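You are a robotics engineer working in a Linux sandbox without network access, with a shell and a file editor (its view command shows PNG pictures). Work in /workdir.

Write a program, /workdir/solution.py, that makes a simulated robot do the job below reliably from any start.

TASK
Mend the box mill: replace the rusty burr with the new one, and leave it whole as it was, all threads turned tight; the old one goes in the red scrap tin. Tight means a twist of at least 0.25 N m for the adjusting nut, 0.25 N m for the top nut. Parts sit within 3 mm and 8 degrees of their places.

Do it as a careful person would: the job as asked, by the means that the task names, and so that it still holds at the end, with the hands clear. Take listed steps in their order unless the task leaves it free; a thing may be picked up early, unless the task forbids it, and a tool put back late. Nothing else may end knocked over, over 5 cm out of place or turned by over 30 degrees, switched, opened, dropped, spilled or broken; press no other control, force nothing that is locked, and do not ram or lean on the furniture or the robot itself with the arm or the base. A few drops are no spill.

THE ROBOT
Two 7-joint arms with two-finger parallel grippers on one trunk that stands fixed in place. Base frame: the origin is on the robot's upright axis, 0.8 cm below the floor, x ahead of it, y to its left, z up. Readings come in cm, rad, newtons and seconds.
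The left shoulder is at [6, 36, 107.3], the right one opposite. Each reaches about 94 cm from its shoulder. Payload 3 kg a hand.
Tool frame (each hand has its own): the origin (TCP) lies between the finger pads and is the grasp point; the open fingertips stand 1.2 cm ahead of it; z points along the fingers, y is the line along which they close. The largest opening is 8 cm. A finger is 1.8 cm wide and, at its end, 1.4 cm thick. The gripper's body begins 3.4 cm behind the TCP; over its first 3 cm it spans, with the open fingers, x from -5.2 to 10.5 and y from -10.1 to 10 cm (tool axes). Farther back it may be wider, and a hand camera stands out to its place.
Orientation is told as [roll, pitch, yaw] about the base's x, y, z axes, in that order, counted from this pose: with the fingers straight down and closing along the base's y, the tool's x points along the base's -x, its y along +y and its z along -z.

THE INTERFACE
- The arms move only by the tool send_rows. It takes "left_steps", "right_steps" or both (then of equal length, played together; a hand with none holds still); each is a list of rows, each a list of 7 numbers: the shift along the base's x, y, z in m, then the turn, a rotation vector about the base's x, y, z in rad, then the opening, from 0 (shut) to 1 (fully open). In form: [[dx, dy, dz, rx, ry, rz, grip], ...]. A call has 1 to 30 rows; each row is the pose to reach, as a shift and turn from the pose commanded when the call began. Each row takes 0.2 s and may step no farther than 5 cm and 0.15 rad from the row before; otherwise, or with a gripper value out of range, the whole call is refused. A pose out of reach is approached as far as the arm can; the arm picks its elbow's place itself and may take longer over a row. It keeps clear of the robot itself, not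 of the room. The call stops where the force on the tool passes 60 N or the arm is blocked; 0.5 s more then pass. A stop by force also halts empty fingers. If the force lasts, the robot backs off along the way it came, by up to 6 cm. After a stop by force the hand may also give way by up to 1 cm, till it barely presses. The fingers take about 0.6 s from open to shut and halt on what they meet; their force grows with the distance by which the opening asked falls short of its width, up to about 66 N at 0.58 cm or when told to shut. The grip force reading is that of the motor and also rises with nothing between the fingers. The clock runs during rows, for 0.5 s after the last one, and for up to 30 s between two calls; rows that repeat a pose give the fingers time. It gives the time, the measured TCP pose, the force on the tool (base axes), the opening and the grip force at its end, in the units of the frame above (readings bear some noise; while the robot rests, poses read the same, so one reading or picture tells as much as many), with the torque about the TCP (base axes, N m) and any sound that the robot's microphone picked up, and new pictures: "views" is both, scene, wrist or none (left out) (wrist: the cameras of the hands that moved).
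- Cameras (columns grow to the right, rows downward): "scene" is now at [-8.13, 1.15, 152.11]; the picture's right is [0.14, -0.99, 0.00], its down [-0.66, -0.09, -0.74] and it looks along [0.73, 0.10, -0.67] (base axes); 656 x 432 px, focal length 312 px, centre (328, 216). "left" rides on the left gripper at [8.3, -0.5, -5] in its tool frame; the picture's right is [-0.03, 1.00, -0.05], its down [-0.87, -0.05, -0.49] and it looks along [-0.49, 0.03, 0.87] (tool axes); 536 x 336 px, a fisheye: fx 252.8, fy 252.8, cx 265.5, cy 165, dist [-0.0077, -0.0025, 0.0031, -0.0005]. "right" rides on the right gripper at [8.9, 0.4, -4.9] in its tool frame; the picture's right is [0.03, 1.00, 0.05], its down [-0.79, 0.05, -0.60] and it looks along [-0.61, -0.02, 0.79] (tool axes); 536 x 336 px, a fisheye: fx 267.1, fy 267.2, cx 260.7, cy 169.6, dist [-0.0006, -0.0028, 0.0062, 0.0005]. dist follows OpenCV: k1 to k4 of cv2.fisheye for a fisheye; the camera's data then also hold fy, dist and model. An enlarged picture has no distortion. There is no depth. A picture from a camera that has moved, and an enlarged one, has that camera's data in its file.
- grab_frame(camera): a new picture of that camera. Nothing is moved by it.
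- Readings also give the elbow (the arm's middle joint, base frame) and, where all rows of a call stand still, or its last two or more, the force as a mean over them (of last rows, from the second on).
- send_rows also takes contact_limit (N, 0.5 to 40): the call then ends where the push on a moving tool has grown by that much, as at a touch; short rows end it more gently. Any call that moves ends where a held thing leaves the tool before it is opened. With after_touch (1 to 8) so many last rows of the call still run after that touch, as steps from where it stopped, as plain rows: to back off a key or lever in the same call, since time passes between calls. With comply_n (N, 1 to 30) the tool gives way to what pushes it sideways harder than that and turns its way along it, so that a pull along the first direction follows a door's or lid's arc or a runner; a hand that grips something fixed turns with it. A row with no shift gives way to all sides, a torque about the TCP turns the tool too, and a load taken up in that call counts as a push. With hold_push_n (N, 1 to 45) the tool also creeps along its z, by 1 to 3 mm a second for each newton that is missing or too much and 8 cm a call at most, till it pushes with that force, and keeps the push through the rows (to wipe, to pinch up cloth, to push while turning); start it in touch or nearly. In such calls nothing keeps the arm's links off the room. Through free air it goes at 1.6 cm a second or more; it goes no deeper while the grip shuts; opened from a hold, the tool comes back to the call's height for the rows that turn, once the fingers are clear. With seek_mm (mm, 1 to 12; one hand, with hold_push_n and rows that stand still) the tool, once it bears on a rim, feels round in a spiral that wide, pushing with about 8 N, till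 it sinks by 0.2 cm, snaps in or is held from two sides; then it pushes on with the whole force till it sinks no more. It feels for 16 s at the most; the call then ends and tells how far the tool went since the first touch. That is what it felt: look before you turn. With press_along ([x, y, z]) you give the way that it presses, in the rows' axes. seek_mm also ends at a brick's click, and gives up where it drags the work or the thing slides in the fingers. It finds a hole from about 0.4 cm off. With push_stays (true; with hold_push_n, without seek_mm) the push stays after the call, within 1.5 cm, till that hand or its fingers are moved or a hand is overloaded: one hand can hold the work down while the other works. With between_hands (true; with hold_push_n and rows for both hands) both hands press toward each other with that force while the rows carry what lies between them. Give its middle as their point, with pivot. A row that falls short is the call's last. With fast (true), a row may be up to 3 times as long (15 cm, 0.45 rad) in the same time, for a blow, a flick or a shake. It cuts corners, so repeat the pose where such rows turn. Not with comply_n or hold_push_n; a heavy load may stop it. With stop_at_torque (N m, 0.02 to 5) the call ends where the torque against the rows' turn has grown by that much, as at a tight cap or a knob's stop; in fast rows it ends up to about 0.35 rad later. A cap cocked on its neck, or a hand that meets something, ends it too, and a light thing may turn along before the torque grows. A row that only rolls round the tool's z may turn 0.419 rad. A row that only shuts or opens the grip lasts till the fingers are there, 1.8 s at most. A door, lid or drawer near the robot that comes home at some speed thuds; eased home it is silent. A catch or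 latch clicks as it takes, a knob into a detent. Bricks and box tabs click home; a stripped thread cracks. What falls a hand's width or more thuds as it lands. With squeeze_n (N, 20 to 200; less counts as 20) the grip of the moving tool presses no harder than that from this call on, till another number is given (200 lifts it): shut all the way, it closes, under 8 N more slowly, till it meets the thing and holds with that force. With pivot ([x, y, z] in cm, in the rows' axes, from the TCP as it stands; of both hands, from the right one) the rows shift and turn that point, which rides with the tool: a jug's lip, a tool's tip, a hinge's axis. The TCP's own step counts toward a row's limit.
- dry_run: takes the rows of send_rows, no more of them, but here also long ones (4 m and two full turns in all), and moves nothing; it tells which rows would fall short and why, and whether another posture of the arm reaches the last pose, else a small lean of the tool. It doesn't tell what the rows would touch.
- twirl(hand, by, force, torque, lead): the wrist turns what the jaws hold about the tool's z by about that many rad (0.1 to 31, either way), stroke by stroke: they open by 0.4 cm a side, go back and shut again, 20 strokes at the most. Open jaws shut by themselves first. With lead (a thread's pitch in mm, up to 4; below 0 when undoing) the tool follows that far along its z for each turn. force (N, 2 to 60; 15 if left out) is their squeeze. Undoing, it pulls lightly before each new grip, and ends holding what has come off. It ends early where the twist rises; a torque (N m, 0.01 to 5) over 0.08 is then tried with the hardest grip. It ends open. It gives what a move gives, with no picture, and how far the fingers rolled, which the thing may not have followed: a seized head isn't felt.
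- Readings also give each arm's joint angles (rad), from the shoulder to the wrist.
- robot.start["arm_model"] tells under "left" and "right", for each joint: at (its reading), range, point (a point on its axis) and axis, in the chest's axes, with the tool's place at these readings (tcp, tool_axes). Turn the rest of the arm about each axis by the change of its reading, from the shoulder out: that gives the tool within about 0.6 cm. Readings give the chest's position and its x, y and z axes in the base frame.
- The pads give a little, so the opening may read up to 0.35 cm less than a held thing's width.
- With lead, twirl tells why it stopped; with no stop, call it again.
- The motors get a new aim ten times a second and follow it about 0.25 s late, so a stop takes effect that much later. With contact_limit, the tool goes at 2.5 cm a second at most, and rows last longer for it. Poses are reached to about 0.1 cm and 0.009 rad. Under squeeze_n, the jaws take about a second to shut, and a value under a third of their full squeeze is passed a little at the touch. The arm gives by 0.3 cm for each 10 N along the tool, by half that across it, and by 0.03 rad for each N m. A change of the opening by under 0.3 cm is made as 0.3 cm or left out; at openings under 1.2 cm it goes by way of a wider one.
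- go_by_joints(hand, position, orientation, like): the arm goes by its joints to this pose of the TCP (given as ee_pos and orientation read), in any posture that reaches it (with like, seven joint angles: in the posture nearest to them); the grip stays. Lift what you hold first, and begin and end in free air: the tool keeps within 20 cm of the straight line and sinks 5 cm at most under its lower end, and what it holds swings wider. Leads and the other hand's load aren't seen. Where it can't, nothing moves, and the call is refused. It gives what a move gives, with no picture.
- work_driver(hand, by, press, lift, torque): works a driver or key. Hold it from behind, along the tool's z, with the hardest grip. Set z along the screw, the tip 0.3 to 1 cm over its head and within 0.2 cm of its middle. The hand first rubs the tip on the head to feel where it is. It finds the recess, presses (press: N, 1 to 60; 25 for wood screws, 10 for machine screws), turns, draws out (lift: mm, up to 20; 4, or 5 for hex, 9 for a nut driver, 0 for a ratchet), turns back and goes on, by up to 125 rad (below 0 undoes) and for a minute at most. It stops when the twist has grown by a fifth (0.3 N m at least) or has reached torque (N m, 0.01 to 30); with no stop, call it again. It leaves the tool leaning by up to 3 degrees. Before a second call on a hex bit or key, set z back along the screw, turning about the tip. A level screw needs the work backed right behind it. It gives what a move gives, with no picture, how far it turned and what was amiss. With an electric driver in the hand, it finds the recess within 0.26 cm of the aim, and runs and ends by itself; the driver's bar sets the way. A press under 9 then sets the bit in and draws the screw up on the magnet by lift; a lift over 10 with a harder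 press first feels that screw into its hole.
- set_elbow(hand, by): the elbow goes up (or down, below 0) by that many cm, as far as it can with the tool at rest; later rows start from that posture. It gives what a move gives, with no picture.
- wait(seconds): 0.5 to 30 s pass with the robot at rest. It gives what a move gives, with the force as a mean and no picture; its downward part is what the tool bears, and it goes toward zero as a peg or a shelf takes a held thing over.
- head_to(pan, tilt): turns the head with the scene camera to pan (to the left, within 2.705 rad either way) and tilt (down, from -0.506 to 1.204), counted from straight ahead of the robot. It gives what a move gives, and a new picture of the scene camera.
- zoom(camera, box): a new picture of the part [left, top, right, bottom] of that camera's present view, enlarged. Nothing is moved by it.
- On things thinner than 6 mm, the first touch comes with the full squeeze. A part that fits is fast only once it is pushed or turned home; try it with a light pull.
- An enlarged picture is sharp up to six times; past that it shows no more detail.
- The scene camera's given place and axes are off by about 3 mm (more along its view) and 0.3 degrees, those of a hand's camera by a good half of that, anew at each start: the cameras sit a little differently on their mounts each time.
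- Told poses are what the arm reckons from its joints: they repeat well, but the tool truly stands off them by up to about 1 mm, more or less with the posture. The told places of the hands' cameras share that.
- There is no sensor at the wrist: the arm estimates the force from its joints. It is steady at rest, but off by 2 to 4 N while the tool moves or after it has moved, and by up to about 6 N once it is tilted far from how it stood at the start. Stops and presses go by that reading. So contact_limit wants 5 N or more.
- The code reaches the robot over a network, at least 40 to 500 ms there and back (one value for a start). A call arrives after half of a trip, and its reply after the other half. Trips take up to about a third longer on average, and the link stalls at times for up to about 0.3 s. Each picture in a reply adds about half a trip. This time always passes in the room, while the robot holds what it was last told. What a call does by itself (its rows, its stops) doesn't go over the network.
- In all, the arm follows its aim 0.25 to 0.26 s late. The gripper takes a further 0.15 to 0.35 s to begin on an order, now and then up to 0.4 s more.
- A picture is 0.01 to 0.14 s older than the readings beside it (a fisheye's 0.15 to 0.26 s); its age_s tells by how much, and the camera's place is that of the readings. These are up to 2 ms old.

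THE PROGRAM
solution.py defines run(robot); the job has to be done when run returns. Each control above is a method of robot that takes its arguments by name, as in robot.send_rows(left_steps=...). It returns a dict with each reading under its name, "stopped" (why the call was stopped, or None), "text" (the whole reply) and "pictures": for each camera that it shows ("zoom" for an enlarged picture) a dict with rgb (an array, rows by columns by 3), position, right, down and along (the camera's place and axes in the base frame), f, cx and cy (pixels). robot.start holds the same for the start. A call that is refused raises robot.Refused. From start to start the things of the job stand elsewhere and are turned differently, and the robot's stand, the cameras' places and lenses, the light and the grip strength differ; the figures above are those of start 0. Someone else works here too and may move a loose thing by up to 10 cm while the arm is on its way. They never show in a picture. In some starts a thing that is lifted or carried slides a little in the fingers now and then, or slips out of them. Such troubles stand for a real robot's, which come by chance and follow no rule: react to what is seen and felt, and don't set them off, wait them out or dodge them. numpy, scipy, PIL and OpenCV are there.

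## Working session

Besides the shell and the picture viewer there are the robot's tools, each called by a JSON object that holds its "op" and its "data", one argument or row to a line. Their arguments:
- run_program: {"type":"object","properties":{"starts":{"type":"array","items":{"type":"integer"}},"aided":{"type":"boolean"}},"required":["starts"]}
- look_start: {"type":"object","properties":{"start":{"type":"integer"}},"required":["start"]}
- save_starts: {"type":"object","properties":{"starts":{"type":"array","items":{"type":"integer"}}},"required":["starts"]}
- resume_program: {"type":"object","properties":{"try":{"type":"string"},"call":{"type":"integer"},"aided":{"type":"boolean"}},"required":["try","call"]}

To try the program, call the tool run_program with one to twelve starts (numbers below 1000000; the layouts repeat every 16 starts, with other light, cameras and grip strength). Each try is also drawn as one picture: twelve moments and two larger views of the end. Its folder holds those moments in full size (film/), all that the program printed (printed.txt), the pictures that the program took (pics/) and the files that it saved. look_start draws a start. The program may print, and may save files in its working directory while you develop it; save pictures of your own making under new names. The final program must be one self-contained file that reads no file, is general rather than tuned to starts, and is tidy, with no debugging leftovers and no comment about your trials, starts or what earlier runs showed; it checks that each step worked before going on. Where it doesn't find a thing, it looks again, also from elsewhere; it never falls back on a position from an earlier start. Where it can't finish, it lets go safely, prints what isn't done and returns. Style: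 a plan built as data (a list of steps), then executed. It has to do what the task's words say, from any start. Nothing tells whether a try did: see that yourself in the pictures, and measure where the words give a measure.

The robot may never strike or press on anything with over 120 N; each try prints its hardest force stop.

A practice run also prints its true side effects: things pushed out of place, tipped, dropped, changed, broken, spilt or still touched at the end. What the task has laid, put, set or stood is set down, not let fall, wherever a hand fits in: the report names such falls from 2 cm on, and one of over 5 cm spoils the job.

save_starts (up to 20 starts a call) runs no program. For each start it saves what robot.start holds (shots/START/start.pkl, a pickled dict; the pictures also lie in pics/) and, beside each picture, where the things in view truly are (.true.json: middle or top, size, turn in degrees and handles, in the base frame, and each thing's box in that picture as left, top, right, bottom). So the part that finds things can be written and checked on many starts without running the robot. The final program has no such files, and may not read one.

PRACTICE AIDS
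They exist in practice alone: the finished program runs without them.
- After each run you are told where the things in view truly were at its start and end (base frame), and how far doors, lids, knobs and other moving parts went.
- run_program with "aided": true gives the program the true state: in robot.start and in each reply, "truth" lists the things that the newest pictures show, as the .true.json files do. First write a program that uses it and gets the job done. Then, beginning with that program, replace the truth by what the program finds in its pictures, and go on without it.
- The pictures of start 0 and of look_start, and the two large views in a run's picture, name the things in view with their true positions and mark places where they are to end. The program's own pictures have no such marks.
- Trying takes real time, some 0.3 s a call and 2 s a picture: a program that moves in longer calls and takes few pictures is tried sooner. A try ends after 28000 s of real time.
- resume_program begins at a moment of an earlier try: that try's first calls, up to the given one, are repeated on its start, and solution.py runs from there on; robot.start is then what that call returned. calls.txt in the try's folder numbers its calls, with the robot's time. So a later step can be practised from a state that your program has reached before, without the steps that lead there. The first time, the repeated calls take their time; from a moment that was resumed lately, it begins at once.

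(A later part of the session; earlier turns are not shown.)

```bash
cd /workdir && cat dev/src/40_arm.py dev/src/50_bench.py
```

```text
# ---------------------------------------------------------------- the arm
# A stance is (x, y, z, yaw, lean) of the tool. A lean tips the wrist toward the yaw's heading,
# which brings the hand camera to the upper side.

WRIST_RANGE = (-3.35, 1.95)
LONGEST_STRETCH = 70.5
FINGERTIP = 1.22
HAND_BOXES = [((-3.3, -10.3, -11), (3.3, 10.3, -3.4)), ((-5.3, -4.5, -14), (10.8, 4.5, -3.4)),
              ((-7, -7, -34), (7, 7, -11))]


class Trouble(Exception):
    """A step did not work out."""


def stance(point, yaw, lean=0.0):
    return np.array([*point, yaw, lean], float)


def raised(pose, height):
    return pose + [0, 0, height, 0, 0]


def tool_frame(pose):
    return Pose(pose[:3], posed(pose[3], pose[4]) @ FINGERS_DOWN, 1.0)


def line(start, end, pace, turn):
    """Even steps between two stances, none longer than pace (cm) or turn (rad)."""
    change = end - start
    count = int(np.ceil(max(np.linalg.norm(change[:3]) / pace, np.linalg.norm(change[3:]) / turn, 1)))
    return [start + change * k / count for k in range(1, count + 1)]


def zoom_box(cam, points):
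    """The part of a camera's view that holds the points."""
    height, width = cam["rgb"].shape[:2]
    side = 60 if cam.get("model") == "fisheye" else 0
    pixels = project(cam, points)
    low = np.clip(pixels.min(0), [side, 0], [width - side - 40, height - 40])
    high = np.clip(pixels.max(0), low + 40, [width - side, height])
    return [int(value) for value in (*low, *high)]


class Arm:
    """One arm with its hand camera. It keeps count of the stance last commanded."""

    def __init__(self, robot, name):
        self.robot, self.name, self.reply = robot, name, robot.start
        self.side = 1 if name == "left" else -1
        self.shoulder = np.array([6.0, 36.0 * self.side, 107.3])
        self.aim = stance(self.read("ee_pos"), 0.0)
        self.commanded_axes, self.opening = FINGERS_DOWN, 8.0
        self.mount = robot.start["pictures"][name], self.frame
        self.camera_error = np.zeros(6)

    def read(self, key):
        return self.reply[f"{self.name}_{key}"]

    @property
    def frame(self):
        roll, pitch, yaw = self.read("orientation")
        return Pose(self.read("ee_pos"), posed(yaw, pitch, roll) @ FINGERS_DOWN, 1.0)

    @property
    def measured(self):
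        _, lean, yaw = self.read("orientation")
        return stance(self.read("ee_pos"), self.aim[3] + wrap(yaw - self.aim[3]), lean)

    def yaw_for(self, point, wrist):
        """The tool's yaw over a point, with the last joint at that angle."""
        return bearing(point - self.shoulder) + self.side * wrist

    def wound(self, pose):
        """The stance with its yaw counted so that the last joint is nearest to its middle."""
        middle = self.yaw_for(pose[:3], np.mean(WRIST_RANGE))
        return stance(pose[:3], middle + wrap(pose[3] - middle), pose[4])

    def spare_reach(self, pose):
        along = tool_frame(pose).axes[:, 2]
        wrist = pose[:3] - 21 * along - self.shoulder
        return LONGEST_STRETCH - np.hypot(np.linalg.norm(np.cross(wrist, along)) - 8.8, wrist @ along)

    def within_reach(self, pose):
        while self.spare_reach(pose) < 1:
            pose = pose - stance(0.5 * heading(bearing(pose[:3] - self.shoulder)), 0)
        return pose

    def ease(self, pose, opening, obstacles):
        """The least margin that a stance leaves to the arm's limits and to things around."""
        wrist = self.side * (pose[3] - self.yaw_for(pose[:3], 0))
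        local = tool_frame(pose).into(obstacles)
        fingers = ((-1, -opening / 2 - 2, -3.4), (1, opening / 2 + 2, FINGERTIP))
        gaps = []
        for low, high in [fingers, *HAND_BOXES]:
            outside = np.maximum(low - local, local - high)
            distance = np.linalg.norm(outside.clip(0), axis=1) + outside.max(1).clip(max=0)
            gaps.append(distance.min(initial=99))
        flange = tool_frame(pose).out([0, 0, -21])
        forearm = flange + np.outer(np.linspace(0.1, 0.5, 9), self.shoulder - flange)
        gaps.append(np.linalg.norm(obstacles[:, None] - forearm, axis=2).min(initial=99) - 7)
        return min(*gaps, self.spare_reach(pose),
                   1 + 8 * min(wrist - WRIST_RANGE[0], WRIST_RANGE[1] - wrist))

    def play(self, path, openings=None, **guards):
        """Run through stances. Tells whether the tool got to the last one."""
        openings = openings or [self.opening] * len(path)
        for first in range(0, len(path), 30):
            poses, rows = path[first:first + 30], []
            for pose, self.opening in zip(poses, openings[first:]):
                turn = Rotation.from_matrix(tool_frame(pose).axes @ self.commanded_axes.T).as_rotvec()
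                if abs(pose[3] - self.aim[3] - turn[2]) > np.pi:
                    turn *= 1 - 2 * np.pi / np.linalg.norm(turn)
                rows.append([*(pose[:3] - self.aim[:3]) / 100, *turn, self.opening / 8])
            self.reply = self.robot.send_rows(**{f"{self.name}_steps": np.array(rows).tolist()}, **guards)
            start, self.aim, stop = self.aim, poses[-1], self.reply["stopped"] or ""
            strayed = np.linalg.norm((self.measured - self.aim) * [1, 1, 1, 10, 10]) > 1.0
            if "row's line" in stop:
                way = self.aim - start
                self.aim = start + way * ((self.measured - start) @ way) / max(way @ way, 1e-9)
            elif stop or strayed:
                self.aim = (start + self.aim) / 2
                self.aim, self.commanded_axes = self.measured, self.frame.axes
                if "left the tool" in stop:
                    raise Trouble("the part slipped out of the fingers")
                return False
            self.commanded_axes = tool_frame(self.aim).axes
            if stop:
                return False
        return True

    def go(self, *poses):
        """Move through free air by way of these stances, and come to rest."""
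        for _ in range(3):
            path = [self.aim]
            for pose in poses:
                path += line(path[-1], pose, 3.0, 0.135)
            arrived = self.play(path[1:] + path[-1:])
            if self.reply["stopped"]:
                break
            askew = Rotation.from_matrix(self.frame.axes @ self.commanded_axes.T).magnitude()
            if arrived and np.linalg.norm(self.frame.origin - self.aim[:3]) < 0.16 and askew < 0.013:
                return
            self.aim, self.commanded_axes, poses = self.measured, self.frame.axes, poses[-1:]
        raise Trouble(f"the {self.name} arm did not get where it was sent")

    def feel(self, goal, limit=7, pace=0.2):
        """Move toward a stance until something is met. Tells how far short the tool stays."""
        for _ in range(5):
            before = self.aim
            if self.play(line(self.aim, goal, pace, 0.1), contact_limit=limit):
                break
            if np.linalg.norm((self.aim - before)[:3]) < 0.3:
                break
        return float(np.linalg.norm((goal - self.measured)[:3]))

    def jaws(self, opening, squeeze=200):
        self.play([self.aim] * 2, [opening] * 2, squeeze_n=squeeze)
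        return self.read("width")

    def regrip(self, pose, opening, squeeze):
        """Open, roll the hand to another stance on the same axis, and shut again."""
        centred = stance(pose[:3], self.aim[3], pose[4])
        path = [self.aim, *line(self.aim, centred, 0.5, 0.1), *line(centred, pose, 1, 0.4), pose, pose]
        self.play(path, [opening] * (len(path) - 2) + [0, 0], squeeze_n=squeeze)
        return self.read("width")

    def look(self, point, radius):
        """An enlarged picture of the ball round a point, by the hand camera."""
        pic, then = self.mount
        turn = self.frame.axes @ then.axes.T
        cam = {**pic, "position": self.frame.out(then.into(pic["position"])),
               **{key: turn @ pic[key] for key in ("right", "down", "along")}}
        ball = point + radius * lathe([(np.cos(a), np.sin(a)) for a in np.linspace(-1.4, 1.4, 7)])
        reply = self.robot.zoom(camera=self.name, box=zoom_box(cam, ball))
        return corrected(reply["pictures"]["zoom"], self.camera_error)

    def fingers(self):
        """The fingers and the palm as a shape with its pose, for what they hide."""
        gap = self.read("width") / 2
        finger = np.vstack([block((-1, 1), (gap - 0.1, gap + 1.5), (1.3, -0.9)),
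                            block((-1.2, 1.2), (gap + 0.9, gap + 2.8), (-4.5,))])
        palm = block((-2.4, 2.4), (-6, 6), (-3.5, -5))
        return Shape([finger, finger * [1, -1, 1], palm]), self.frame

    def withdraw(self):
        """Rise and go to the side, out of the head camera's view."""
        self.go(raised(self.aim, max(0.0, 110 - self.aim[2])), stance([36, 50 * self.side, 112], 0))


# ---------------------------------------------------------------- knowing where things are

GRIP_HEIGHT = 1.42
BURR_LEAN = 0.68
THREAD_PITCH, THREAD_LENGTH = 0.125, 0.7
X_AXIS, Y_AXIS = np.eye(3)[:2]


class Part:
    """A part of the mill: what it is like, how it is held, and where it is now.

    It has two holds, each (x, z, width): the working hold, and one for when it lies awkwardly.
    Its place is "mill", "hand", "board", "tin" or "unknown". In the hand, its pose is told in the
    tool's frame.
    """

    def __init__(self, name, shape, material, seat, holds, fallen=(), lean=0.0):
        self.name, self.shape, self.material = name, shape, material
        self.seat, self.holds, self.hold, self.lean = seat, holds, holds[0], lean
        self.rests = [np.eye(3)] + [posed(0, *np.radians(tilts)) for tilts in fallen]
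        self.corners = np.vstack(shape.solids)
        self.middle = (self.corners.min(0) + self.corners.max(0)) / 2
        self.radius = np.linalg.norm(self.corners - self.middle, axis=1).max()
        self.round, self.threaded = self.hold[0] == 0, material == "brass"
        self.place, self.pose, self.run_on = "mill", None, 0.0

    def resting(self, point, axes, scale):
        """The pose in which the part lies with its middle over a point of a surface."""
        return Pose(point - scale * at_height(axes @ self.middle, (self.corners @ axes[2]).min()), axes, scale)

    def ways_to_lie(self):
        yaws = np.radians(np.arange(0, 180 if self.shape is BRIDGE else 360, 12 if self.round else 5))
        return [posed(yaw) @ rest for rest in self.rests
                for yaw in (yaws[:1] if self.round and rest is self.rests[0] else yaws)]


def mill_parts():
    burr = [(0, 1.9, 1.5), (0, 2.75, 1.5)], [(105, 0)], BURR_LEAN
    parts = [Part("top nut", TOP_NUT, "brass", 14.4, [(0, 0, 2.3), (0, 1.1, 2.3)], [(90, 0), (111, 0)]),
             Part("handle", HANDLE, "iron", 13.1, [(3.05, 0, 1.15), (KNOB_X, 3.0, 2.4)], [(0, 76), (0, -76)]),
             Part("adjusting nut", ADJUSTER, "brass", 12.1, [(0, 0, 3.3), (0, 0.9, 3.3)], [(90, 0)]),
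             Part("bridge", BRIDGE, "iron", RIM_Z, [(2.95, 0, 1.55), (0, 0, 2.6)]),
             Part("rusty burr", BURR, "rust", 7.78, *burr),
             Part("new burr", BURR, "steel", 7.78, *burr)]
    parts[-1].place = "unknown"
    return {part.name: part for part in parts}


def meeting_point(eyes, points):
    """The point nearest to the rays from the eyes through the points, and each ray's miss."""
    rays = (points - eyes) / np.linalg.norm(points - eyes, axis=1, keepdims=True)
    across = np.eye(3) - rays[:, :, None] * rays[:, None]
    point = np.linalg.solve(across.sum(0), np.einsum("nij,nj->i", across, eyes))
    return point, np.linalg.norm(np.einsum("nij,nj->ni", across, point - eyes), axis=1)


def posts(shape, pose):
    """Points that fill the space under a shape, down to its foot."""
    points = []
    for solid in shape.solids:
        corners = solid[::5] if len(solid) > 8 else solid
        shares = np.linspace(0, 1, 13)[:, None, None, None]
        points.append((shares * corners[:, None] + (1 - shares) * corners).reshape(-1, 3))
    points = np.vstack(points)
    return pose.out(points[np.unique(np.round(points / 0.7), axis=0, return_index=True)[1]])


class Bench:
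    """The board with the mill, its parts and the tin, as the cameras show them."""

    def __init__(self, robot):
        self.robot = robot
        self.arms = [Arm(robot, "left"), Arm(robot, "right")]
        self.parts = mill_parts()
        self.arm = self.board = self.mill = self.tin = self.overview = None

    @property
    def travel_height(self):
        return self.mill.out(17.2 * UP)[2] + 3.5

    def on_axis(self, height):
        return Pose(self.mill.out(height * UP), self.mill.axes, self.mill.scale)

    def pose_of(self, part):
        return part.pose.carried_by(self.arm.frame) if part.place == "hand" else part.pose

    def things(self, places, without=None):
        return [(part.shape, self.pose_of(part)) for part in self.parts.values()
                if part.place in places and part is not without]

    def screens(self, without=None):
        """What may hide a thing from the hand camera."""
        return [self.arm.fingers(), *self.things(("mill", "hand", "board", "tin"), without)]

    def obstacles(self, without=None):
        things = [(BULK, self.mill), (BODY, self.mill), *self.things(("mill", "board", "tin"), without)]
        return np.vstack([posts(*thing) for thing in things + [(TIN, self.tin)] * bool(self.tin)])

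    def travel(self, goal):
        """Take the hand over everything to a stance, feeling its way down to it."""
        arm, height = self.arm, max(self.travel_height, goal[2])
        arm.go(raised(arm.aim, max(0.0, self.travel_height - arm.aim[2])),
               arm.within_reach(raised(goal, height - goal[2])))
        if height > goal[2] and arm.feel(goal, limit=10, pace=0.5) > 0.5:
            raise Trouble("the hand met something on its way down")

    def look_down(self, point, radius, rise=0.0):
        """A picture of a place on the board from straight above it."""
        yaw = self.arm.yaw_for(point, -3.0)
        over = at_height(point + 8 * heading(yaw), self.travel_height + rise)
        self.travel(self.arm.within_reach(stance(over, yaw, BURR_LEAN)))
        return self.arm.look(point, radius)

    def look_at_board(self):
        """An enlarged picture of the whole board by the head camera."""
        scene = self.robot.grab_frame(camera="scene")["pictures"]["scene"]
        box = zoom_box(scene, self.board.corners(7))
        return self.robot.zoom(camera="scene", box=box)["pictures"]["zoom"]

    def find_mill(self):
        for arm in self.arms:
            arm.withdraw()
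        pan, tilt = self.robot.start["head pan, tilt"]
        for turn in (0.0, 0.3, -0.3):
            scene = self.robot.head_to(pan=pan + turn, tilt=tilt)["pictures"]["scene"]
            place = spot_mill(scene, WORKTOP_HEIGHT)
            self.board = None if place is None else find_board(scene, place)
            if self.board:
                self.mill = Pose(place, np.eye(3), 1.0)
                self.arm = min(self.arms, key=lambda arm: span(place - arm.shoulder))
                self.overview = self.look_at_board()
                return self.measure_mill()
        raise Trouble("the mill on its board is not to be seen")

    def measure_mill(self):
        """Look at the hopper's rim from all sides, for the mill's place, size and yaw."""
        arm, middle = self.arm, self.mill.out(RIM_Z * UP)
        arm.camera_error = np.zeros(6)
        outward = heading(bearing(middle - arm.shoulder))
        self.survey, rims = [], []
        for back, aside, height, wrist, lean in [(0, 0, 20, 0, 0), (0, -6, 12, 0, 0), (0, 6, 12, 0, 0),
                                                 (0, 0, 12, -1.55, 0), (0, 0, 12, -3.1, 0),
                                                 (6, 0, 12, -3.1, 0.6)]:
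            point = middle - back * outward + aside * np.cross(UP, outward) + height * UP
            arm.go(arm.within_reach(stance(point, arm.yaw_for(point, wrist), lean)))
            reach = 2.5 if rims else 6.0
            self.survey.append(arm.look(middle, 6 + reach))
            score, middle, scale = find_rim(self.survey[-1], middle, np.arange(0.78, 1.25, 0.02), reach)
            if score < 0.4:
                raise Trouble("the hand camera does not show the mill's rim")
            rims.append([*middle, scale])
        rims, eyes = np.array(rims), np.array([pic["position"] for pic in self.survey])
        middle, misses = meeting_point(eyes, rims[:, :3])
        if misses.max() > 0.9:
            raise Trouble("the views of the mill do not agree")
        scale = np.median(rims[:, 3] * (eyes[:, 2] - middle[2]) / (eyes[:, 2] - rims[:, 2]))
        self.mill = Pose(middle - scale * RIM_Z * UP, np.eye(3), scale)
        self.fit_survey(0.5)
        yaws = np.radians(np.arange(-180, 180, 4))
        crank = best_yaw(HANDLE, self.on_axis(self.parts["handle"].seat), self.survey, yaws)
        bar = best_yaw(BRIDGE, self.on_axis(RIM_Z), self.survey, crank + yaws / 2)
        self.mill.axes = posed(bar)
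        for part in self.parts.values():
            part.pose = self.on_axis(part.seat) if part.place == "mill" else None
        self.parts["handle"].pose.axes = posed(crank)

    def fit_survey(self, height_doubt):
        """Fit the rim and the hand camera's mounting error to all views at once."""
        fit = Fit(RIM, self.mill, self.survey, freedoms(
            ("shift", X_AXIS, 1), ("shift", Y_AXIS, 1), ("shift", UP, height_doubt), ("grow", [1], 0.1),
            *(("camera shift", axis, 0.2) for axis in np.eye(3)),
            *(("camera turn", axis, 0.004) for axis in np.eye(3))), (0.4, 0.3, 0.2, 0.12, 0.06))
        if fit.support < 0.35:
            raise Trouble("the mill's rim does not fit its pictures")
        self.arm.camera_error = fit.camera_error
        self.move_mill(fit.pose)
        self.board.middle = at_height(self.board.middle, self.mill.origin[2])

    def move_mill(self, pose):
        """Note a new pose of the mill, with all that sits on it."""
        for part in self.parts.values():
            if part.pose and part.place == "mill":
                part.pose = part.pose.seen_from(self.mill).carried_by(pose)
                part.pose.scale = pose.scale
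        self.mill = pose

    def sight_mill(self):
        """Bring the mill's pose up to date from over it, and give the picture."""
        free = freedoms(("shift", X_AXIS, 1), ("shift", Y_AXIS, 1), ("turn", UP, 0.1))
        for reach in (2, 12, 2, 12, 2):
            middle = self.mill.out(RIM_Z * UP)
            hover = self.arm.aim
            if reach > 2:
                self.travel(self.arm.within_reach(stance(middle + 20 * UP, *hover[3:])))
            pic = self.arm.look(middle + 1.5 * UP, 6.5 + reach)
            screens = self.screens() if reach == 2 else ()
            score, found, _ = find_rim(pic, middle, [self.mill.scale], reach, screens)
            if score > 0.4:
                pose = Pose(self.mill.origin + found - middle, self.mill.axes, self.mill.scale)
                self.move_mill(pose)
                yaw = best_yaw(BODY, pose, [pic], pose.yaw + np.arange(-0.6, 0.61, 0.025), self.screens())
                self.move_mill(Pose(pose.origin, posed(yaw), pose.scale))
                fit = Fit(BODY, self.mill, [pic], free, (0.25, 0.12, 0.06), self.screens())
                log("mill", fit, score) #DEV
                if reach == 2 and fit.support > 0.35:
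                    self.move_mill(fit.pose)
                    return pic
            if reach > 2:
                self.travel(stance(at_height(self.mill.origin, self.travel_height), *hover[3:]))
        raise Trouble("the mill is not to be seen where it stood")

    def follow_mill(self):
        """Bring the mill's yaw up to date while the hand is at a nut. Tells how far it has turned."""
        pic, before = self.arm.look(self.mill.out(BOX_TOP * UP), 8.5), self.mill.yaw
        yaw = best_yaw(BODY, self.mill, [pic], before + np.arange(-0.6, 0.61, 0.02), self.screens())
        self.move_mill(Pose(self.mill.origin, posed(yaw), self.mill.scale))
        log("follow", None, np.degrees(yaw), DEV["truth"].get("wooden box mill", {}).get("yaw")) #DEV
        return wrap(yaw - before)

    def mill_stands(self):
        """Whether the mill is still where it was, and has not come up with a part."""
        middle = self.mill.out(RIM_Z * UP)
        score = find_rim(self.arm.look(middle, 7), middle, [self.mill.scale], 0.4, self.screens())[0]
        log("stands", None, score) #DEV
        return score > 0.35

    def fit_on_mill(self, part, pic, guess):
        """The fit of a part on the spindle, from a guess at its pose."""
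        free = [("shift", X_AXIS, 0.04), ("shift", Y_AXIS, 0.04), ("shift", UP, 0.3)]
        if not part.round:
            free += [("turn", UP, 0.1), ("turn", guess.axes[:, 1], 0.1)]
        fit = Fit(part.shape, guess, [pic], freedoms(*free), screens=[(SPINDLE, self.mill), *self.screens(part)])
        log("on mill " + part.name, fit) #DEV
        return fit

    def colour_of(self, part, pic):
        return colour_map(pic, self.board, part.material, [(BULK, self.mill), *self.screens(part)])

    def matches(self, part, pic, spot, reach, ways):
        """For each way to lie, the place near a spot where a part best matches a picture.

        Gives scores and poses, the best first.
        """
        fine, free = pixels_per_cm(pic, spot), open_view(pic, [(BULK, self.mill), *self.screens(part)])
        edges = edge_field(pic, max(1.0, 0.07 * fine)) * free[..., None]
        colour = 0.7 + 0.3 * self.colour_of(part, pic)
        shifts, fingers, found = level_grid(reach, max(0.12, 2 / fine)), [self.arm.fingers()], []
        for axes in ways:
            pose = part.resting(self.board.under(spot), axes, self.mill.scale)
            score = likeness(part.shape, pose, shifts, pic, edges, colour, fingers)
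            point = self.board.under(spot + shifts[np.argmax(score)])
            found.append((score.max(), part.resting(point, axes, self.mill.scale)))
        return sorted(found, key=lambda item: -item[0])

    def fit_on_board(self, part, pic, spot, reach, ways):
        """The pose of a part that lies near a spot in one of these ways, or None."""
        fits = []
        for _, pose in self.matches(part, pic, spot, reach, ways)[:4]:
            free = [("shift", X_AXIS, 1), ("shift", Y_AXIS, 1)]
            if not (part.round and pose.upright):
                free += [("turn", UP, 0.1)]
            if not pose.upright:
                free += [("turn", X_AXIS, 0.05), ("turn", Y_AXIS, 0.05)]
            fits.append(Fit(part.shape, pose, [pic], freedoms(*free), (0.25, 0.12, 0.06), [self.arm.fingers()]))
        fit = max(fits, key=lambda item: item.support)
        share = sample(self.colour_of(part, pic), project(pic, fit.pose.out(part.shape.core))).mean()
        log("on board " + part.name, fit, share, [f.support for f in fits]) #DEV
        return fit.pose if fit.support > 0.42 and share > 0.15 else None

    def views_of_board(self, near):
        """Pictures in which to look for a thing: round a place, then of all the board."""
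        if near is None:
            yield self.overview
        else:
            yield self.look_down(self.board.under(near), 17, rise=7)
        self.arm.withdraw()
        yield self.look_at_board()
        for across, along in ((-5, 0), (-3, -20), (-3, 20), (8, -10), (8, 10)):
            point = self.board.middle + posed(self.board.yaw) @ [across, along, 0]
            yield self.look_down(point, 19, rise=10)

    def likely_spots(self, part, pic):
        """Places where a picture of the board seems to show a part, the likeliest first."""
        found = [self.matches(part, pic, spot, part.radius / 2 + 0.8, part.ways_to_lie())[0]
                 for spot in patches(pic, self.colour_of(part, pic), self.board, 1.1)]
        log("spots", None, *[[score, *pose.out(part.middle)[:2]] for score, pose in found]) #DEV
        return [pose.out(part.middle) for score, pose in sorted(found, key=lambda item: -item[0])
                if score > 0.2]

    def search(self, part):
        """Find a part that lies somewhere on the board or close by it."""
        for pic in self.views_of_board(part.pose and part.pose.out(part.middle)):
            for spot in self.likely_spots(part, pic):
                close = self.look_down(spot, part.radius + 3.5)
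                pose = self.fit_on_board(part, close, spot, 2.4, part.ways_to_lie())
                if pose:
                    part.place, part.pose = "board", pose
                    return
        raise Trouble(f"the {part.name} is not to be found")

    def sight_tin(self, guess):
        pic = self.look_down(guess, 10)
        colour = colour_map(pic, self.board, "red", [(BULK, self.mill), *self.screens()])
        return find_tin(pic, colour, at_height(guess, self.board.middle[2]))

    def search_tin(self):
        """Bring the tin's place up to date, looking for it if it is not where it was."""
        near = self.tin and self.tin.origin
        self.tin = self.tin and self.sight_tin(near)
        for pic in () if self.tin else self.views_of_board(near):
            colour = colour_map(pic, self.board, "red", [(BULK, self.mill), *self.screens()])
            for spot in patches(pic, colour, self.board, 3.5):
                self.tin = self.sight_tin(spot)
                if self.tin:
                    return
        if not self.tin:
            raise Trouble("the scrap tin is not to be found")

    def sight_in_hand(self, part):
        """Bring up to date how a part sits between the fingers."""
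        frame, pose = self.arm.frame, self.pose_of(part)
        pic = self.arm.look(pose.out(part.middle * [0, 0, 1]), min(part.radius, 4.5) + 1.5)
        pivot = pose.into(frame.origin)
        edges = edge_field(pic, 0.06 * pixels_per_cm(pic, pose.origin))
        shifts = level_grid(0.9, 0.06)[:, [0, 2, 1]] @ frame.axes.T
        screens, found = [self.arm.fingers()], []
        for tip in np.arange(-0.3, 0.31, 0.05):
            axes = spin(tip * frame.axes[:, 1]) @ pose.axes
            tipped = Pose(frame.origin - pose.scale * axes @ pivot, axes, pose.scale)
            score = (likeness(part.shape, tipped, shifts, pic, edges, screens=screens)
                     - 0.15 * np.linalg.norm(shifts, axis=1) - 0.3 * abs(tip))
            found.append((score.max(), tipped.moved([*shifts[np.argmax(score)], 0, 0, 0, 0])))
        slid = Fit(part.shape, max(found, key=lambda item: item[0])[1], [pic], freedoms(
            *(("shift", axis, 0.05) for axis in frame.axes.T), ("turn", frame.axes[:, 1], 0.015)),
            (0.15, 0.08, 0.05), screens)
        stayed = Fit(part.shape, pose, [pic], freedoms(
            ("shift", pic["right"], 0.02), ("shift", frame.axes[:, 2], 0.02), ("shift", frame.axes[:, 0], 0.01),
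            ("grow", [1], 0.01)), (0.1, 0.06, 0.05), screens)
        log("in hand " + part.name, slid, (slid.pose.origin - pose.origin) @ frame.axes, Rotation.from_matrix(slid.pose.axes @ pose.axes.T).as_rotvec() @ frame.axes[:, 1], "stayed", stayed.support, (stayed.pose.origin - pose.origin) @ frame.axes) #DEV
        stayed.pose.scale = pose.scale
        fit = stayed if stayed.support > 0.85 * slid.support else slid
        if fit.support < 0.35:
            raise Trouble(f"the {part.name} sits askew in the fingers")
        part.pose = fit.pose.seen_from(frame)
```

```bash
cd /workdir && cat dev/src/60_job.py
```

```text
# ---------------------------------------------------------------- the work

STROKE = 5.2
RUNNING_GRIP = 140
UNDO, DO_UP = 1, -1
FINAL_TWIST, LEAST_TWIST = 0.55, 0.3


class Job(Bench):
    """The steps of the repair. Each may be called again after trouble, and goes on from there."""

    def grasp(self, part, pose, yaw, lean):
        """The stance that holds a part, with the hand turned to a yaw."""
        tilt = 0.0 if part.round else float(pose.axes[:, 2] @ heading(yaw))
        point = pose.out(part.grip) + GRIP_HEIGHT * pose.axes[:, 2]
        return self.arm.wound(stance(point, yaw, lean + tilt))

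    def gape(self, part):
        return part.width * self.mill.scale + (1.3 if part.place == "mill" else 2.2)

    def best_grasp(self, part, pose, obstacles):
        """The easiest way to take a part: its ease, yaw and lean, and whether it suits the mill."""
        turns = np.arange(0, 2 * np.pi, np.pi / 16 if part.round else np.pi)
        leans = [part.lean] if part.place == "mill" else [part.lean, 0.0, 0.35, 0.9]
        ways = []
        for turn in turns:
            for lean in leans:
                hand = self.grasp(part, pose, pose.yaw + turn, lean)
                ease = self.arm.ease(hand, self.gape(part), obstacles)
                suits = lean == part.lean and (part.shape is not HANDLE or turn == 0)
                merit = (min(ease, 2.0) + 3 * (suits and ease > 0.7)
                         - 0.1 * abs(hand[3] - self.arm.aim[3]) - 0.6 * lean)
                ways.append((merit, ease, turn, lean, suits))
        return max(ways)[1:]

    def holding(self, part, origin, yaw):
        """The stance, at a yaw of the hand, in which the held part stands upright at a point."""
        up = FINGERS_DOWN @ part.pose.axes[:, 2]
        hand = stance(origin, yaw, -np.arctan2(up[0], up[2]))
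        return self.arm.wound(stance(origin - tool_frame(hand).axes @ part.pose.origin, *hand[3:]))

    def shut_on(self, part):
        """Shut the fingers on a part, and note how it sits in them."""
        if abs(self.arm.jaws(0) - part.width * self.mill.scale) > 0.35:
            self.arm.jaws(self.gape(part) + 1)
            raise Trouble(f"the fingers did not close on the {part.name}")
        self.note_held(part)

    def note_held(self, part):
        part.place, part.pose = "hand", part.pose.seen_from(self.arm.frame)
        part.pose.origin[1] = 0.0

    def check_held(self, part):
        if self.arm.read("width") < 0.5 * part.width:
            part.place, part.pose = "unknown", self.pose_of(part)
            raise Trouble(f"the {part.name} slipped out of the fingers")

    def let_go(self, part, place):
        """Open the fingers round a part that stands on something, and rise clear of it."""
        self.check_held(part)
        part.pose, part.place = self.pose_of(part), place
        self.arm.jaws(self.gape(part))
        self.arm.go(raised(self.arm.aim, 6 if place != "mill" else self.travel_height - self.arm.aim[2]))

    def spot_among(self, part, obstacles, margin):
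        """A bare place on the board and a yaw, where a part can be laid and later taken again."""
        low = obstacles[obstacles[:, 2] < self.board.middle[2] + 5, :2]
        nearest, bare = cKDTree(low), colour_map(self.overview, self.board, "board")
        footprint = np.vstack(part.shape.solids)[::4] * [1, 1, 0]
        spots = []
        for point in self.board.grid(1.5):
            behind = (point - self.board.middle) @ heading(self.board.yaw)
            if nearest.query(point[:2])[0] < margin + 2:
                continue
            for wrist in np.arange(-3.1, 1.71, 0.6 if part.round else 0.3):
                yaw = self.arm.yaw_for(point, wrist)
                pose = Pose(point, posed(yaw), self.mill.scale)
                inset = self.board.inset(pose.out(footprint)).min()
                if inset > 1.5:
                    spots.append((0.1 * span(point - self.mill.origin) + 0.25 * max(0.0, behind)
                                  + 0.15 * abs(yaw - self.arm.aim[3]) + 0.4 * max(0.0, 6 - inset), pose))
        for _, pose in sorted(spots, key=lambda item: item[0]):
            foot, hand = pose.out(footprint), self.grasp(part, pose, pose.yaw, part.lean)
            if (self.arm.spare_reach(hand) > margin
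                    and nearest.query(foot[:, :2])[0].min() > margin + 1
                    and sample(bare, project(self.overview, foot)).mean() > 0.7
                    and self.arm.ease(hand, self.gape(part), obstacles) > margin):
                return pose
        return None

    def free_spot(self, part):
        """A place for a part; if it can be, one that leaves room for the long parts still to come."""
        for margin, waiting in ((1.4, ["bridge", "handle"]), (0.6, ["bridge", "handle"]), (0.6, [])):
            obstacles = self.obstacles(part)
            for other in [self.parts[name] for name in waiting if self.parts[name].place == "mill"] + [part]:
                pose = self.spot_among(other, obstacles, margin)
                if pose is None:
                    break
                if other is part:
                    return pose
                fingers = pose.out(other.grip + np.outer([-2.5, 2.5], Y_AXIS))
                obstacles = np.vstack([obstacles, posts(other.shape, pose), fingers])
        raise Trouble(f"there is no room on the board for the {part.name}")

    def set_down(self, part, origin, yaw, place):
        """Lower the held part until it stands at a point, and let go of it."""
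        self.travel(raised(self.holding(part, origin, yaw), 2))
        self.check_held(part)
        short = self.arm.feel(raised(self.holding(part, origin, yaw), -0.8))
        log("set down " + part.name, None, short - 0.8) #DEV
        if short > 1.8:
            raise Trouble(f"the {part.name} came down on something")
        self.let_go(part, place)

    def lay_aside(self, part):
        spot = self.free_spot(part)
        turn = 0.0 if part.round else wrap(self.arm.aim[3] - self.pose_of(part).yaw)
        self.set_down(part, spot.origin, spot.yaw + turn, "board")

    def pick_up(self, part):
        """Take a part from the board. Tells whether it is held in a way that suits the mill."""
        arm = self.arm
        for _ in range(4):
            if part.place == "unknown":
                self.search(part)
            ease, turn, lean, suits = self.best_grasp(part, part.pose, self.obstacles(part))
            log("grasp " + part.name, None, ease, turn, lean, suits) #DEV
            if ease < -0.8:
                raise Trouble(f"the hand cannot get at the {part.name}")
            planned = self.grasp(part, part.pose, part.pose.yaw + turn, lean)
            arm.opening = 8.0
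            self.travel(raised(planned, 7))
            pose = self.fit_on_board(part, arm.look(part.pose.out(part.middle), part.radius + 2), part.pose, 1.5)
            if pose is None:
                part.place = "unknown"
                continue
            part.pose = pose
            hand = self.grasp(part, pose, pose.yaw + turn, lean)
            arm.opening = self.gape(part)
            if arm.feel(raised(hand, 3), pace=0.5) > 0.3 or arm.feel(hand, pace=0.3) > 0.3:
                raise Trouble(f"the hand met something over the {part.name}")
            self.shut_on(part)
            arm.go(raised(arm.aim, 3))
            self.check_held(part)
            return suits
        raise Trouble(f"the {part.name} does not stay where it was seen")

    def over_mill(self, yaw, lean):
        hover = stance(at_height(self.mill.origin, self.travel_height), yaw, lean)
        self.travel(self.arm.within_reach(self.arm.wound(hover)))
        return self.sight_mill()

    def mill_yaw(self, part):
        """The hand's yaw for working on a part in the mill."""
        if part.round:
            return self.arm.yaw_for(self.mill.origin, -3.0 if part.lean else np.mean(WRIST_RANGE))
        yaws = [self.mill.yaw + self.crank] if part.shape is HANDLE else [self.mill.yaw, self.mill.yaw + np.pi]
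        middle = self.arm.yaw_for(self.mill.origin, np.mean(WRIST_RANGE))
        half = np.ptp(WRIST_RANGE) / 2
        return middle + np.clip(min((wrap(yaw - middle) for yaw in yaws), key=abs), -half, half)

    def nut_stance(self, part, foot, end):
        """The stance on a nut whose foot is at that height, at one end (1 or -1) of a stroke."""
        return stance(at_height(self.mill.origin, foot + GRIP_HEIGHT), self.mill_yaw(part) + end * STROKE / 2)

    def regrip_nut(self, part, foot, end, squeeze):
        width = self.arm.regrip(self.nut_stance(part, foot, end), self.gape(part), squeeze)
        if abs(width - part.width * self.mill.scale) > 0.35:
            raise Trouble(f"the fingers did not close on the {part.name}")

    def wrench(self, part, foot, way, count):
        """Turn a nut a little with the hardest grip, bearing down so that the mill stays put.

        Each count takes the nut at another angle. Gives the twists felt on the way.
        """
        arm, twists = self.arm, []
        self.regrip_nut(part, foot + 0.2, 0.11 * way * (count - 3), 200)
        arm.play(line(arm.aim, raised(arm.aim, -0.35), 0.15, 0.1))
        while len(twists) < 7 and (way == UNDO or sum(twists[-2:]) < 2 * FINAL_TWIST):
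            arm.play(line(arm.aim, arm.aim + [0, 0, 0, 0.05 * way, 0], 1, 0.03))
            twists.append(-way * arm.read("wrist_torque")[2])
        log("twists", None, twists, arm.read("width"), [DEV["truth"].get(n, {}).get("yaw", 0) for n in (part.name, "box mill handle")]) #DEV
        return np.array(twists)

    def loosen(self, part, foot):
        """Break a tight nut loose without dragging the mill round."""
        for count in range(6):
            twists = self.wrench(part, foot, UNDO, count)
            if self.follow_mill() > 0.2:
                raise Trouble(f"the mill turns along with the {part.name}")
            if twists.mean() < 0.15:
                return

    def unscrew(self, part):
        """Turn a nut off its thread, and end holding it just over the thread."""
        arm = self.arm
        foot = self.on_axis(part.seat).origin[2]
        free = foot + THREAD_LENGTH * self.mill.scale
        arm.opening = 8.0
        pic = self.over_mill(self.nut_stance(part, foot, 0)[3], 0.0)
        self.fit_on_mill(part, pic, self.on_axis(part.seat)) #DEV
        arm.opening = self.gape(part) + 0.7
        arm.go(stance(at_height(self.mill.origin, arm.aim[2]), arm.aim[3]))
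        if arm.feel(self.nut_stance(part, foot, 0), pace=0.4) > 0.3:
            raise Trouble(f"the hand met something over the {part.name}")
        unloaded = arm.read("wrist_force")[2]
        self.loosen(part, foot)
        for stroke in range(13):
            self.regrip_nut(part, foot, -1, 200 if stroke == 0 or stroke >= 7 else RUNNING_GRIP / part.width)
            foot = min(foot + THREAD_PITCH * STROKE / (2 * np.pi), free)
            arm.play(line(arm.aim, self.nut_stance(part, foot, 1), 1, 0.4))
            if stroke >= 7:
                turned = arm.aim
                arm.play(line(turned, raised(turned, 0.5), 0.15, 0.1))
                log("pull " + part.name, None, unloaded, arm.read("wrist_force")[2]) #DEV
                if arm.read("wrist_force")[2] > unloaded - 5:
                    part.pose = self.on_axis(part.seat + THREAD_LENGTH + 0.5 / self.mill.scale)
                    return self.note_held(part)
                arm.play(line(arm.aim, turned, 0.15, 0.1))
        raise Trouble(f"the {part.name} does not come off its thread")

    def grip_in_mill(self, part):
        """Shut the fingers on a loose part that sits on the spindle."""
        arm = self.arm
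        arm.opening = 8.0
        pic = self.over_mill(self.mill_yaw(part), part.lean)
        if part.shape is HANDLE:
            part.pose = self.sight_handle(pic)
        else:
            self.fit_on_mill(part, pic, self.on_axis(part.seat)) #DEV
            part.pose = Pose(self.on_axis(part.seat).origin, posed(self.mill_yaw(part)), self.mill.scale)
        hands = [self.grasp(part, part.pose, part.pose.yaw + turn, part.lean) for turn in (0, np.pi)]
        hand = hands[part.shape is HANDLE and bool(arm.ease(hands[0], 0, np.empty((0, 3))) < 0.5)]
        arm.opening = self.gape(part)
        arm.go(arm.within_reach(raised(hand, self.travel_height - hand[2])))
        if arm.feel(hand, pace=0.4) > 0.3:
            raise Trouble(f"the hand met something over the {part.name}")
        self.shut_on(part)

    def sight_handle(self, pic):
        handle, fits = self.parts["handle"], []
        for droop in (0.0, 0.12):
            guess = Pose(self.on_axis(handle.seat + droop).origin, posed(0, droop), self.mill.scale)
            yaw = best_yaw(HANDLE, guess, [pic], handle.pose.yaw + np.arange(-0.8, 0.81, 0.03), self.screens(handle))
            guess.axes = posed(yaw, droop)
            fits.append(self.fit_on_mill(handle, pic, guess))
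        fit = max(fits, key=lambda item: item.support)
        if fit.support < 0.25:
            raise Trouble("the handle is not to be seen on the mill")
        return fit.pose

    def take_off(self, part):
        """Lift a part off the spindle, unless it is off already, and end holding it."""
        arm = self.arm
        if part.place == "mill":
            (self.unscrew if part.threaded else self.grip_in_mill)(part)
            rise = self.on_axis(SPINDLE_TOP).origin[2] + 1 - self.pose_of(part).origin[2]
            gripped = arm.aim
            short = arm.feel(raised(gripped, rise), limit=8, pace=0.4)
            self.check_held(part)
            if short > 0.5 or not self.mill_stands():
                arm.feel(gripped)
                self.let_go(part, "mill")
                raise Trouble(f"the {part.name} sticks on the spindle")
            self.sight_in_hand(part) #DEV
        elif part.place != "hand":
            self.pick_up(part)

    def thread_on(self, part):
        """Lower the held part over the spindle until it rests, and let go of it."""
        arm = self.arm
        rest = part.seat + THREAD_LENGTH * part.threaded

        def at(height, extra):
            return self.holding(part, self.mill.out(height * UP) + extra * UP, self.mill_yaw(part))

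        self.over_mill(*at(SPINDLE_TOP, 0)[3:])
        for attempt in range(3):
            arm.feel(at(SPINDLE_TOP, 1.2), pace=0.5)
            self.check_held(part)
            self.sight_in_hand(part)
            arm.go(at(SPINDLE_TOP, 0.6))
            short = arm.feel(at(SPINDLE_TOP, -0.7), pace=0.15)
            log("entry " + part.name, None, short) #DEV
            if short > 0.48 and attempt:
                arm.play([arm.aim] * 2, hold_push_n=6, seek_mm=4, press_along=[0, 0, -1])
                arm.aim = arm.measured
                short = arm.aim[2] - at(SPINDLE_TOP, -0.7)[2]
            if short <= 0.48:
                sink = arm.aim[2] - at(rest, 0)[2]
                if sink > 1.5:
                    arm.feel(raised(arm.aim, 1 - sink), limit=9, pace=0.4)
                short = arm.feel(raised(arm.aim, at(rest, -0.4)[2] - arm.aim[2]), pace=0.15)
                log("rest " + part.name, None, short - 0.4) #DEV
                self.check_held(part)
                if short < (1.1 if part.shape is BURR else 0.75):
                    return self.let_go(part, "mill")
            arm.feel(raised(arm.aim, at(SPINDLE_TOP, 1.2)[2] - arm.aim[2]), limit=9, pace=0.4)
            self.sight_mill()
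        raise Trouble(f"the {part.name} does not go down the spindle")

    def turn_tight(self, part, foot):
        """Turn a nut on in small steps, bearing down on the mill. Gives the twist it ends with."""
        arm = self.arm
        self.regrip_nut(part, foot + 0.15, 0, 200)
        arm.play(line(arm.aim, raised(arm.aim, -0.3), 0.15, 0.1))
        slack, twists = arm.read("wrist_torque")[2], []
        for step in range(14):
            arm.play(line(arm.aim, arm.aim - [0, 0, 0, 0.025, 0], 1, 0.015))
            twists.append(arm.read("wrist_torque")[2] - slack)
            recent = np.mean(twists[-3:])
            if twists[-1] > 1.5 * FINAL_TORQUE or step > 1 and recent > FINAL_TORQUE or step > 4 and recent < 0.15:
                break
        log("twists " + part.name, None, slack, twists) #DEV
        return max(recent, twists[-1] - 0.2)

    # Steps of the plan.

    def find_spares(self):
        self.search(self.parts["new burr"])
        self.search_tin()

    def touch_board(self):
        """Feel the board's height with the fingertips; it settles the mill's size, too."""
        arm, spot = self.arm, self.free_spot(self.parts["top nut"])
        hand = arm.wound(stance(spot.origin + FINGERTIP * UP, spot.yaw))
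        arm.opening = 2.0
        self.travel(raised(hand, 1.5))
        if not 0.3 < arm.feel(raised(hand, -1.2), pace=0.15) < 2.1:
            raise Trouble("the board is not felt where it was seen")
        level = arm.measured[2] - FINGERTIP
        arm.go(raised(arm.aim, 3))
        self.move_mill(Pose(at_height(self.mill.origin, level), self.mill.axes, self.mill.scale))
        self.fit_survey(0.004)

    def note_crank(self):
        """Note which way the handle points, so that it can be put back the same way."""
        self.arm.opening = 8.0
        self.crank = wrap(self.parts["handle"].pose.yaw - self.mill.yaw)
        pic = self.over_mill(self.mill_yaw(self.parts["handle"]), 0.0)
        self.crank = wrap(self.sight_handle(pic).yaw - self.mill.yaw)

    def bring_near(self):
        """If the mill stands too far for the upright hand, carry it a little nearer by its top nut."""
        arm, nut = self.arm, self.parts["top nut"]
        lack = 2 - arm.spare_reach(stance(self.mill.out(17 * UP), 0))
        if lack < 0:
            return
        yaw = arm.yaw_for(self.mill.origin, -3.1)
        arm.opening = 6.0
        self.over_mill(yaw, 0.4)
        hand = self.grasp(nut, self.on_axis(nut.seat + 0.2), yaw, 0.4)
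        self.travel(hand)
        if abs(arm.jaws(0) - nut.width * self.mill.scale) > 0.35:
            raise Trouble("the fingers did not close on the top nut")
        shift = (lack + 1.5) * heading(yaw)
        arm.play(line(hand, raised(hand, 1), 0.2, 1) + line(raised(hand, 1), hand + stance(shift + UP, 0), 0.4, 1))
        arm.play(line(arm.aim, hand + stance(shift, 0), 0.15, 1))
        arm.jaws(6)
        self.move_mill(self.mill.moved([*shift, 0, 0, 0, 0]))
        self.over_mill(yaw, 0.4)
        if arm.spare_reach(stance(self.mill.out(17 * UP), 0)) < 2:
            raise Trouble("the mill still stands too far away")

    def remove(self, name):
        part = self.parts[name]
        if part.place != "board":
            self.take_off(part)
            self.lay_aside(part)

    def scrap(self, name):
        part = self.parts[name]
        self.take_off(part)
        self.search_tin()
        floor = self.tin.origin + TIN_FLOOR * UP
        obstacles = self.obstacles(part)
        obstacles = obstacles[obstacles[:, 2] > floor[2] + TIN_TOP]
        yaws = [self.arm.yaw_for(floor, wrist) for wrist in np.arange(-3.0, 1.6, 0.2)]
        yaw = max(yaws, key=lambda yaw: min(2.5, self.arm.ease(self.holding(part, floor, yaw), 4, obstacles)))
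        self.set_down(part, floor, yaw, "tin")
        self.search_tin()
        log("tin", None, self.tin.origin, part.pose.origin) #DEV
        if np.abs(self.tin.into(part.pose.origin)[:2]).max() > TIN_HALF - 1.5:
            part.place = "unknown"
            raise Trouble(f"the {name} stands beside the tin")

    def put_on(self, name):
        part = self.parts[name]
        if part.place == "hand":
            self.lay_aside(part)
        if not self.pick_up(part):
            self.lay_aside(part)
            if not self.pick_up(part):
                raise Trouble(f"the {name} cannot be taken in the right way")
        self.thread_on(part)
        self.arm.jaws(8) #DEV
        self.fit_on_mill(part, self.sight_mill(), part.pose) #DEV

    def tighten(self, name):
        """Run a nut down its thread and turn it tight."""
        arm, part = self.arm, self.parts[name]
        seat = self.on_axis(part.seat).origin[2]
        foot = seat + max(0.0, THREAD_LENGTH * self.mill.scale - THREAD_PITCH * part.run_on / (2 * np.pi))
        arm.opening = self.gape(part) + 0.7
        self.over_mill(self.mill_yaw(part), 0.0)
        self.travel(self.nut_stance(part, foot, 0))
        twist = 0.0
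        for stroke in range(14):
            self.regrip_nut(part, foot, 1, RUNNING_GRIP / part.width)
            begin, end = arm.aim, self.nut_stance(part, max(foot - 0.1 - 0.1 * (stroke == 0), seat), -1)
            turn, torque = (0.4, 0.5) if part.run_on < 4 * 2 * np.pi else (0.125, 0.3)
            ran_through = arm.play(line(begin, end, 1, turn), stop_at_torque=torque)
            part.run_on += begin[3] - arm.aim[3]
            foot = seat + max(0.0, THREAD_LENGTH * self.mill.scale - THREAD_PITCH * part.run_on / (2 * np.pi))
            if not ran_through or part.run_on > 7 * 2 * np.pi:
                log("run on " + part.name, None, part.run_on / (2 * np.pi), self.mill.scale) #DEV
                twist = self.turn_tight(part, foot)
                if twist > 0.2:
                    break
        arm.jaws(self.gape(part))
        arm.go(raised(arm.aim, self.travel_height - arm.aim[2]))
        arm.jaws(8)
        fit = self.fit_on_mill(part, self.sight_mill(), self.on_axis(part.seat))
        part.pose = self.on_axis(part.seat)
        if twist < LEAST_TORQUE:
            raise Trouble(f"the {name} is not tight")

    def aim_handle(self):
        """Swing the loose handle round the spindle until it points as it did at first."""
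        handle = self.parts["handle"]
        for _ in range(3):
            self.arm.opening = 8.0
            handle.pose = self.sight_handle(self.over_mill(self.mill_yaw(handle), 0.0))
            if abs(wrap(self.mill.yaw + self.crank - handle.pose.yaw)) < 0.05:
                return
            self.grip_in_mill(handle)
            turn, hand = wrap(self.mill.yaw + self.crank - self.pose_of(handle).yaw), self.arm.aim
            self.arm.play([stance(self.mill.origin + posed(angle) @ (hand[:3] - self.mill.origin),
                                  hand[3] + angle, hand[4]) for angle in np.linspace(0, turn, 10)])
            self.let_go(handle, "mill")
        raise Trouble("the handle does not point as it did")

    def stand_clear(self):
        self.arm.withdraw()

    def recover(self):
        """After trouble: note what has left the fingers, let go of the mill, and rise."""
        if self.arm is None:
            return
        held = [part for part in self.parts.values() if part.place == "hand"]
        if held and self.arm.read("width") < 0.5 * held[0].width:
            held[0].place, held[0].pose = "unknown", self.pose_of(held[0])
        elif not held and self.arm.opening == 0:
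            self.arm.jaws(min(8.0, self.arm.read("width") + 1.5))
        self.arm.feel(raised(self.arm.aim, max(0.0, self.travel_height - self.arm.aim[2])), 12, 0.5)
```

```bash
cd /workdir && cat dev/src/70_plan.py dev/src/90_dev.py
```

```text
# ---------------------------------------------------------------- the plan

PLAN = [
    ("find and measure the mill", Job.find_mill),
    ("find the new burr and the scrap tin", Job.find_spares),
    ("feel the height of the board", Job.touch_board),
    ("bring the mill within reach", Job.bring_near),
    ("note how the handle points", Job.note_crank),
    ("take off the top nut", Job.remove, "top nut"),
    ("take off the handle", Job.remove, "handle"),
    ("take off the adjusting nut", Job.remove, "adjusting nut"),
    ("take off the bridge", Job.remove, "bridge"),
    ("put the rusty burr in the scrap tin", Job.scrap, "rusty burr"),
    ("put in the new burr", Job.put_on, "new burr"),
    ("put on the bridge", Job.put_on, "bridge"),
    ("put on the adjusting nut", Job.put_on, "adjusting nut"),
    ("tighten the adjusting nut", Job.tighten, "adjusting nut"),
    ("put on the handle", Job.put_on, "handle"),
    ("point the handle as it was", Job.aim_handle),
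    ("put on the top nut", Job.put_on, "top nut"),
    ("tighten the top nut", Job.tighten, "top nut"),
    ("take the hand away", Job.stand_clear),
]
ATTEMPTS = 3


def carry_out(job, title, action, *arguments):
    """Do one step, trying again after trouble. Tells whether it got done."""
    for _ in range(ATTEMPTS):
        try:
            log("== " + title) #DEV
            action(job, *arguments)
            return True
        except (Trouble, job.robot.Refused) as trouble:
            print(f"{title}: {trouble}")
            log(f"TROUBLE {trouble} / {title}") #DEV
            job.recover()
    return False


def run(robot):
    job = Job(robot)
    DEV["job"] = job #DEV
    for index, step in enumerate(PLAN):
        if not carry_out(job, *step):
            print("Not done:", "; ".join(title for title, *_ in PLAN[index:]))
            return
    print("The mill is mended.")

# ---- development logging
import pickle, time, traceback
DEV = {"truth": {}, "events": [], "zooms": 0, "t": 0.0, "lines": [], "calls": 0}
NAMES = {"handle": "box mill handle", "bridge": "mill bridge", "mill": "wooden box mill", "tin": "red scrap tin"}
np.set_printoptions(precision=2, suppress=True, linewidth=220)


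def fmt(v):
    if isinstance(v, (bool, np.bool_, str)) or v is None: return str(v)
    return str(np.round(np.asarray(v, float), 2))


def log(tag, fit=None, *extra):
    job = DEV.get("job"); text = f"[{DEV['calls']} t{DEV['t']:.0f} z{DEV['zooms']}] {tag}"
    name = next((n for n in ("top nut", "handle", "adjusting nut", "bridge", "rusty burr", "new burr", "tin", "mill") if tag.endswith(n)), None)
    t = DEV["truth"].get(NAMES.get(name, name))
    if fit is not None:
        p = fit.pose
        mid = job.parts[name].middle if name in job.parts else np.array([0, -0.42, 7.8])
        text += f" sup {fit.support:.2f} yaw {np.degrees(p.yaw):.1f} tilt {np.degrees(np.arccos(min(1, p.axes[2, 2]))):.1f}"
        if t: text += f" err {fmt(p.out(mid) - t['centre'])} true yaw {t['yaw']} tilt {t['tilt']}"
        else: text += f" at {fmt(p.origin)}"
    elif t and not tag.startswith("=="): text += f" true {t['centre']} {t['foot_top_z']} tilt {t['tilt']}"
    text += " | " + " ".join(fmt(v) for v in extra)
    DEV["lines"].append(text)
    if job and job.arm and job.mill:
        pk = lambda p: p and (p.origin.copy(), p.axes.copy(), p.scale)
        DEV["events"].append(dict(tag=tag, zoom=DEV["zooms"], call=DEV["calls"], truth=dict(DEV["truth"]), fit=fit and pk(fit.pose), mill=pk(job.mill),
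            parts={n: (p.place, pk(p.pose)) for n, p in job.parts.items()}, tin=pk(job.tin), board=(job.board.middle, job.board.yaw, job.board.half),
            arm=job.arm.name, aim=job.arm.aim.copy(), error=job.arm.camera_error.copy(),
            reply={k: v for k, v in job.arm.reply.items() if k not in ("pictures", "truth", "arm_model")}))


class Spy:
    def __init__(self, robot):
        self.robot, self.start, self.Refused = robot, robot.start, robot.Refused
        self.note(robot.start)

    def note(self, reply):
        for t in reply.get("truth") or []:
            if "centre" in t and "size" in t: DEV["truth"][t["name"]] = t

    def __getattr__(self, name):
        def call(**k):
            reply = getattr(self.robot, name)(**k); self.note(reply); DEV["calls"] += 1
            DEV["zooms"] += name == "zoom"; DEV["t"] = reply.get("t", DEV["t"])
            if name == "send_rows":
                h = "left" if "left_steps" in k else "right"; rows = k[h + "_steps"]; r = lambda key: reply[h + "_" + key]
                arm = [a for a in DEV["job"].arms if a.name == h][0]
                goal = arm.aim[:3] + np.array(rows[-1][:3]) * 100
                extra = [l for l in reply["text"].split("\n") if not l.startswith(("left", "right", "chest", "head pan", "t:"))]
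                DEV["lines"].append(f"    {DEV['calls']} t{reply['t']:.1f} n{len(rows)} p{r('ee_pos')} d{fmt(np.array(r('ee_pos')) - goal)} o{r('orientation')} F{r('wrist_force')} Tz{r('wrist_torque')[2]} w{r('width')} q7 {r('joint angles')[6]} e{np.round(r('elbow')).astype(int)} "
                    + str({a: b for a, b in k.items() if not a.endswith('steps')}) + (" STOP " if reply["stopped"] else " ") + " ".join(extra)[:260])
            return reply
        return call


plain_run = run


def run(robot):
    began, cpu = time.time(), time.process_time()
    try:
        plain_run(Spy(robot))
    except Exception:
        print(traceback.format_exc()[-900:])
    print(f"t {DEV['t']:.0f} calls {DEV['calls']} zooms {DEV['zooms']} real {time.time() - began:.0f} cpu {time.process_time() - cpu:.0f}")
    open("log.txt", "w").write("\n".join(DEV["lines"]) + "\n")
    pickle.dump(DEV["events"], open("events.pkl", "wb"))
```

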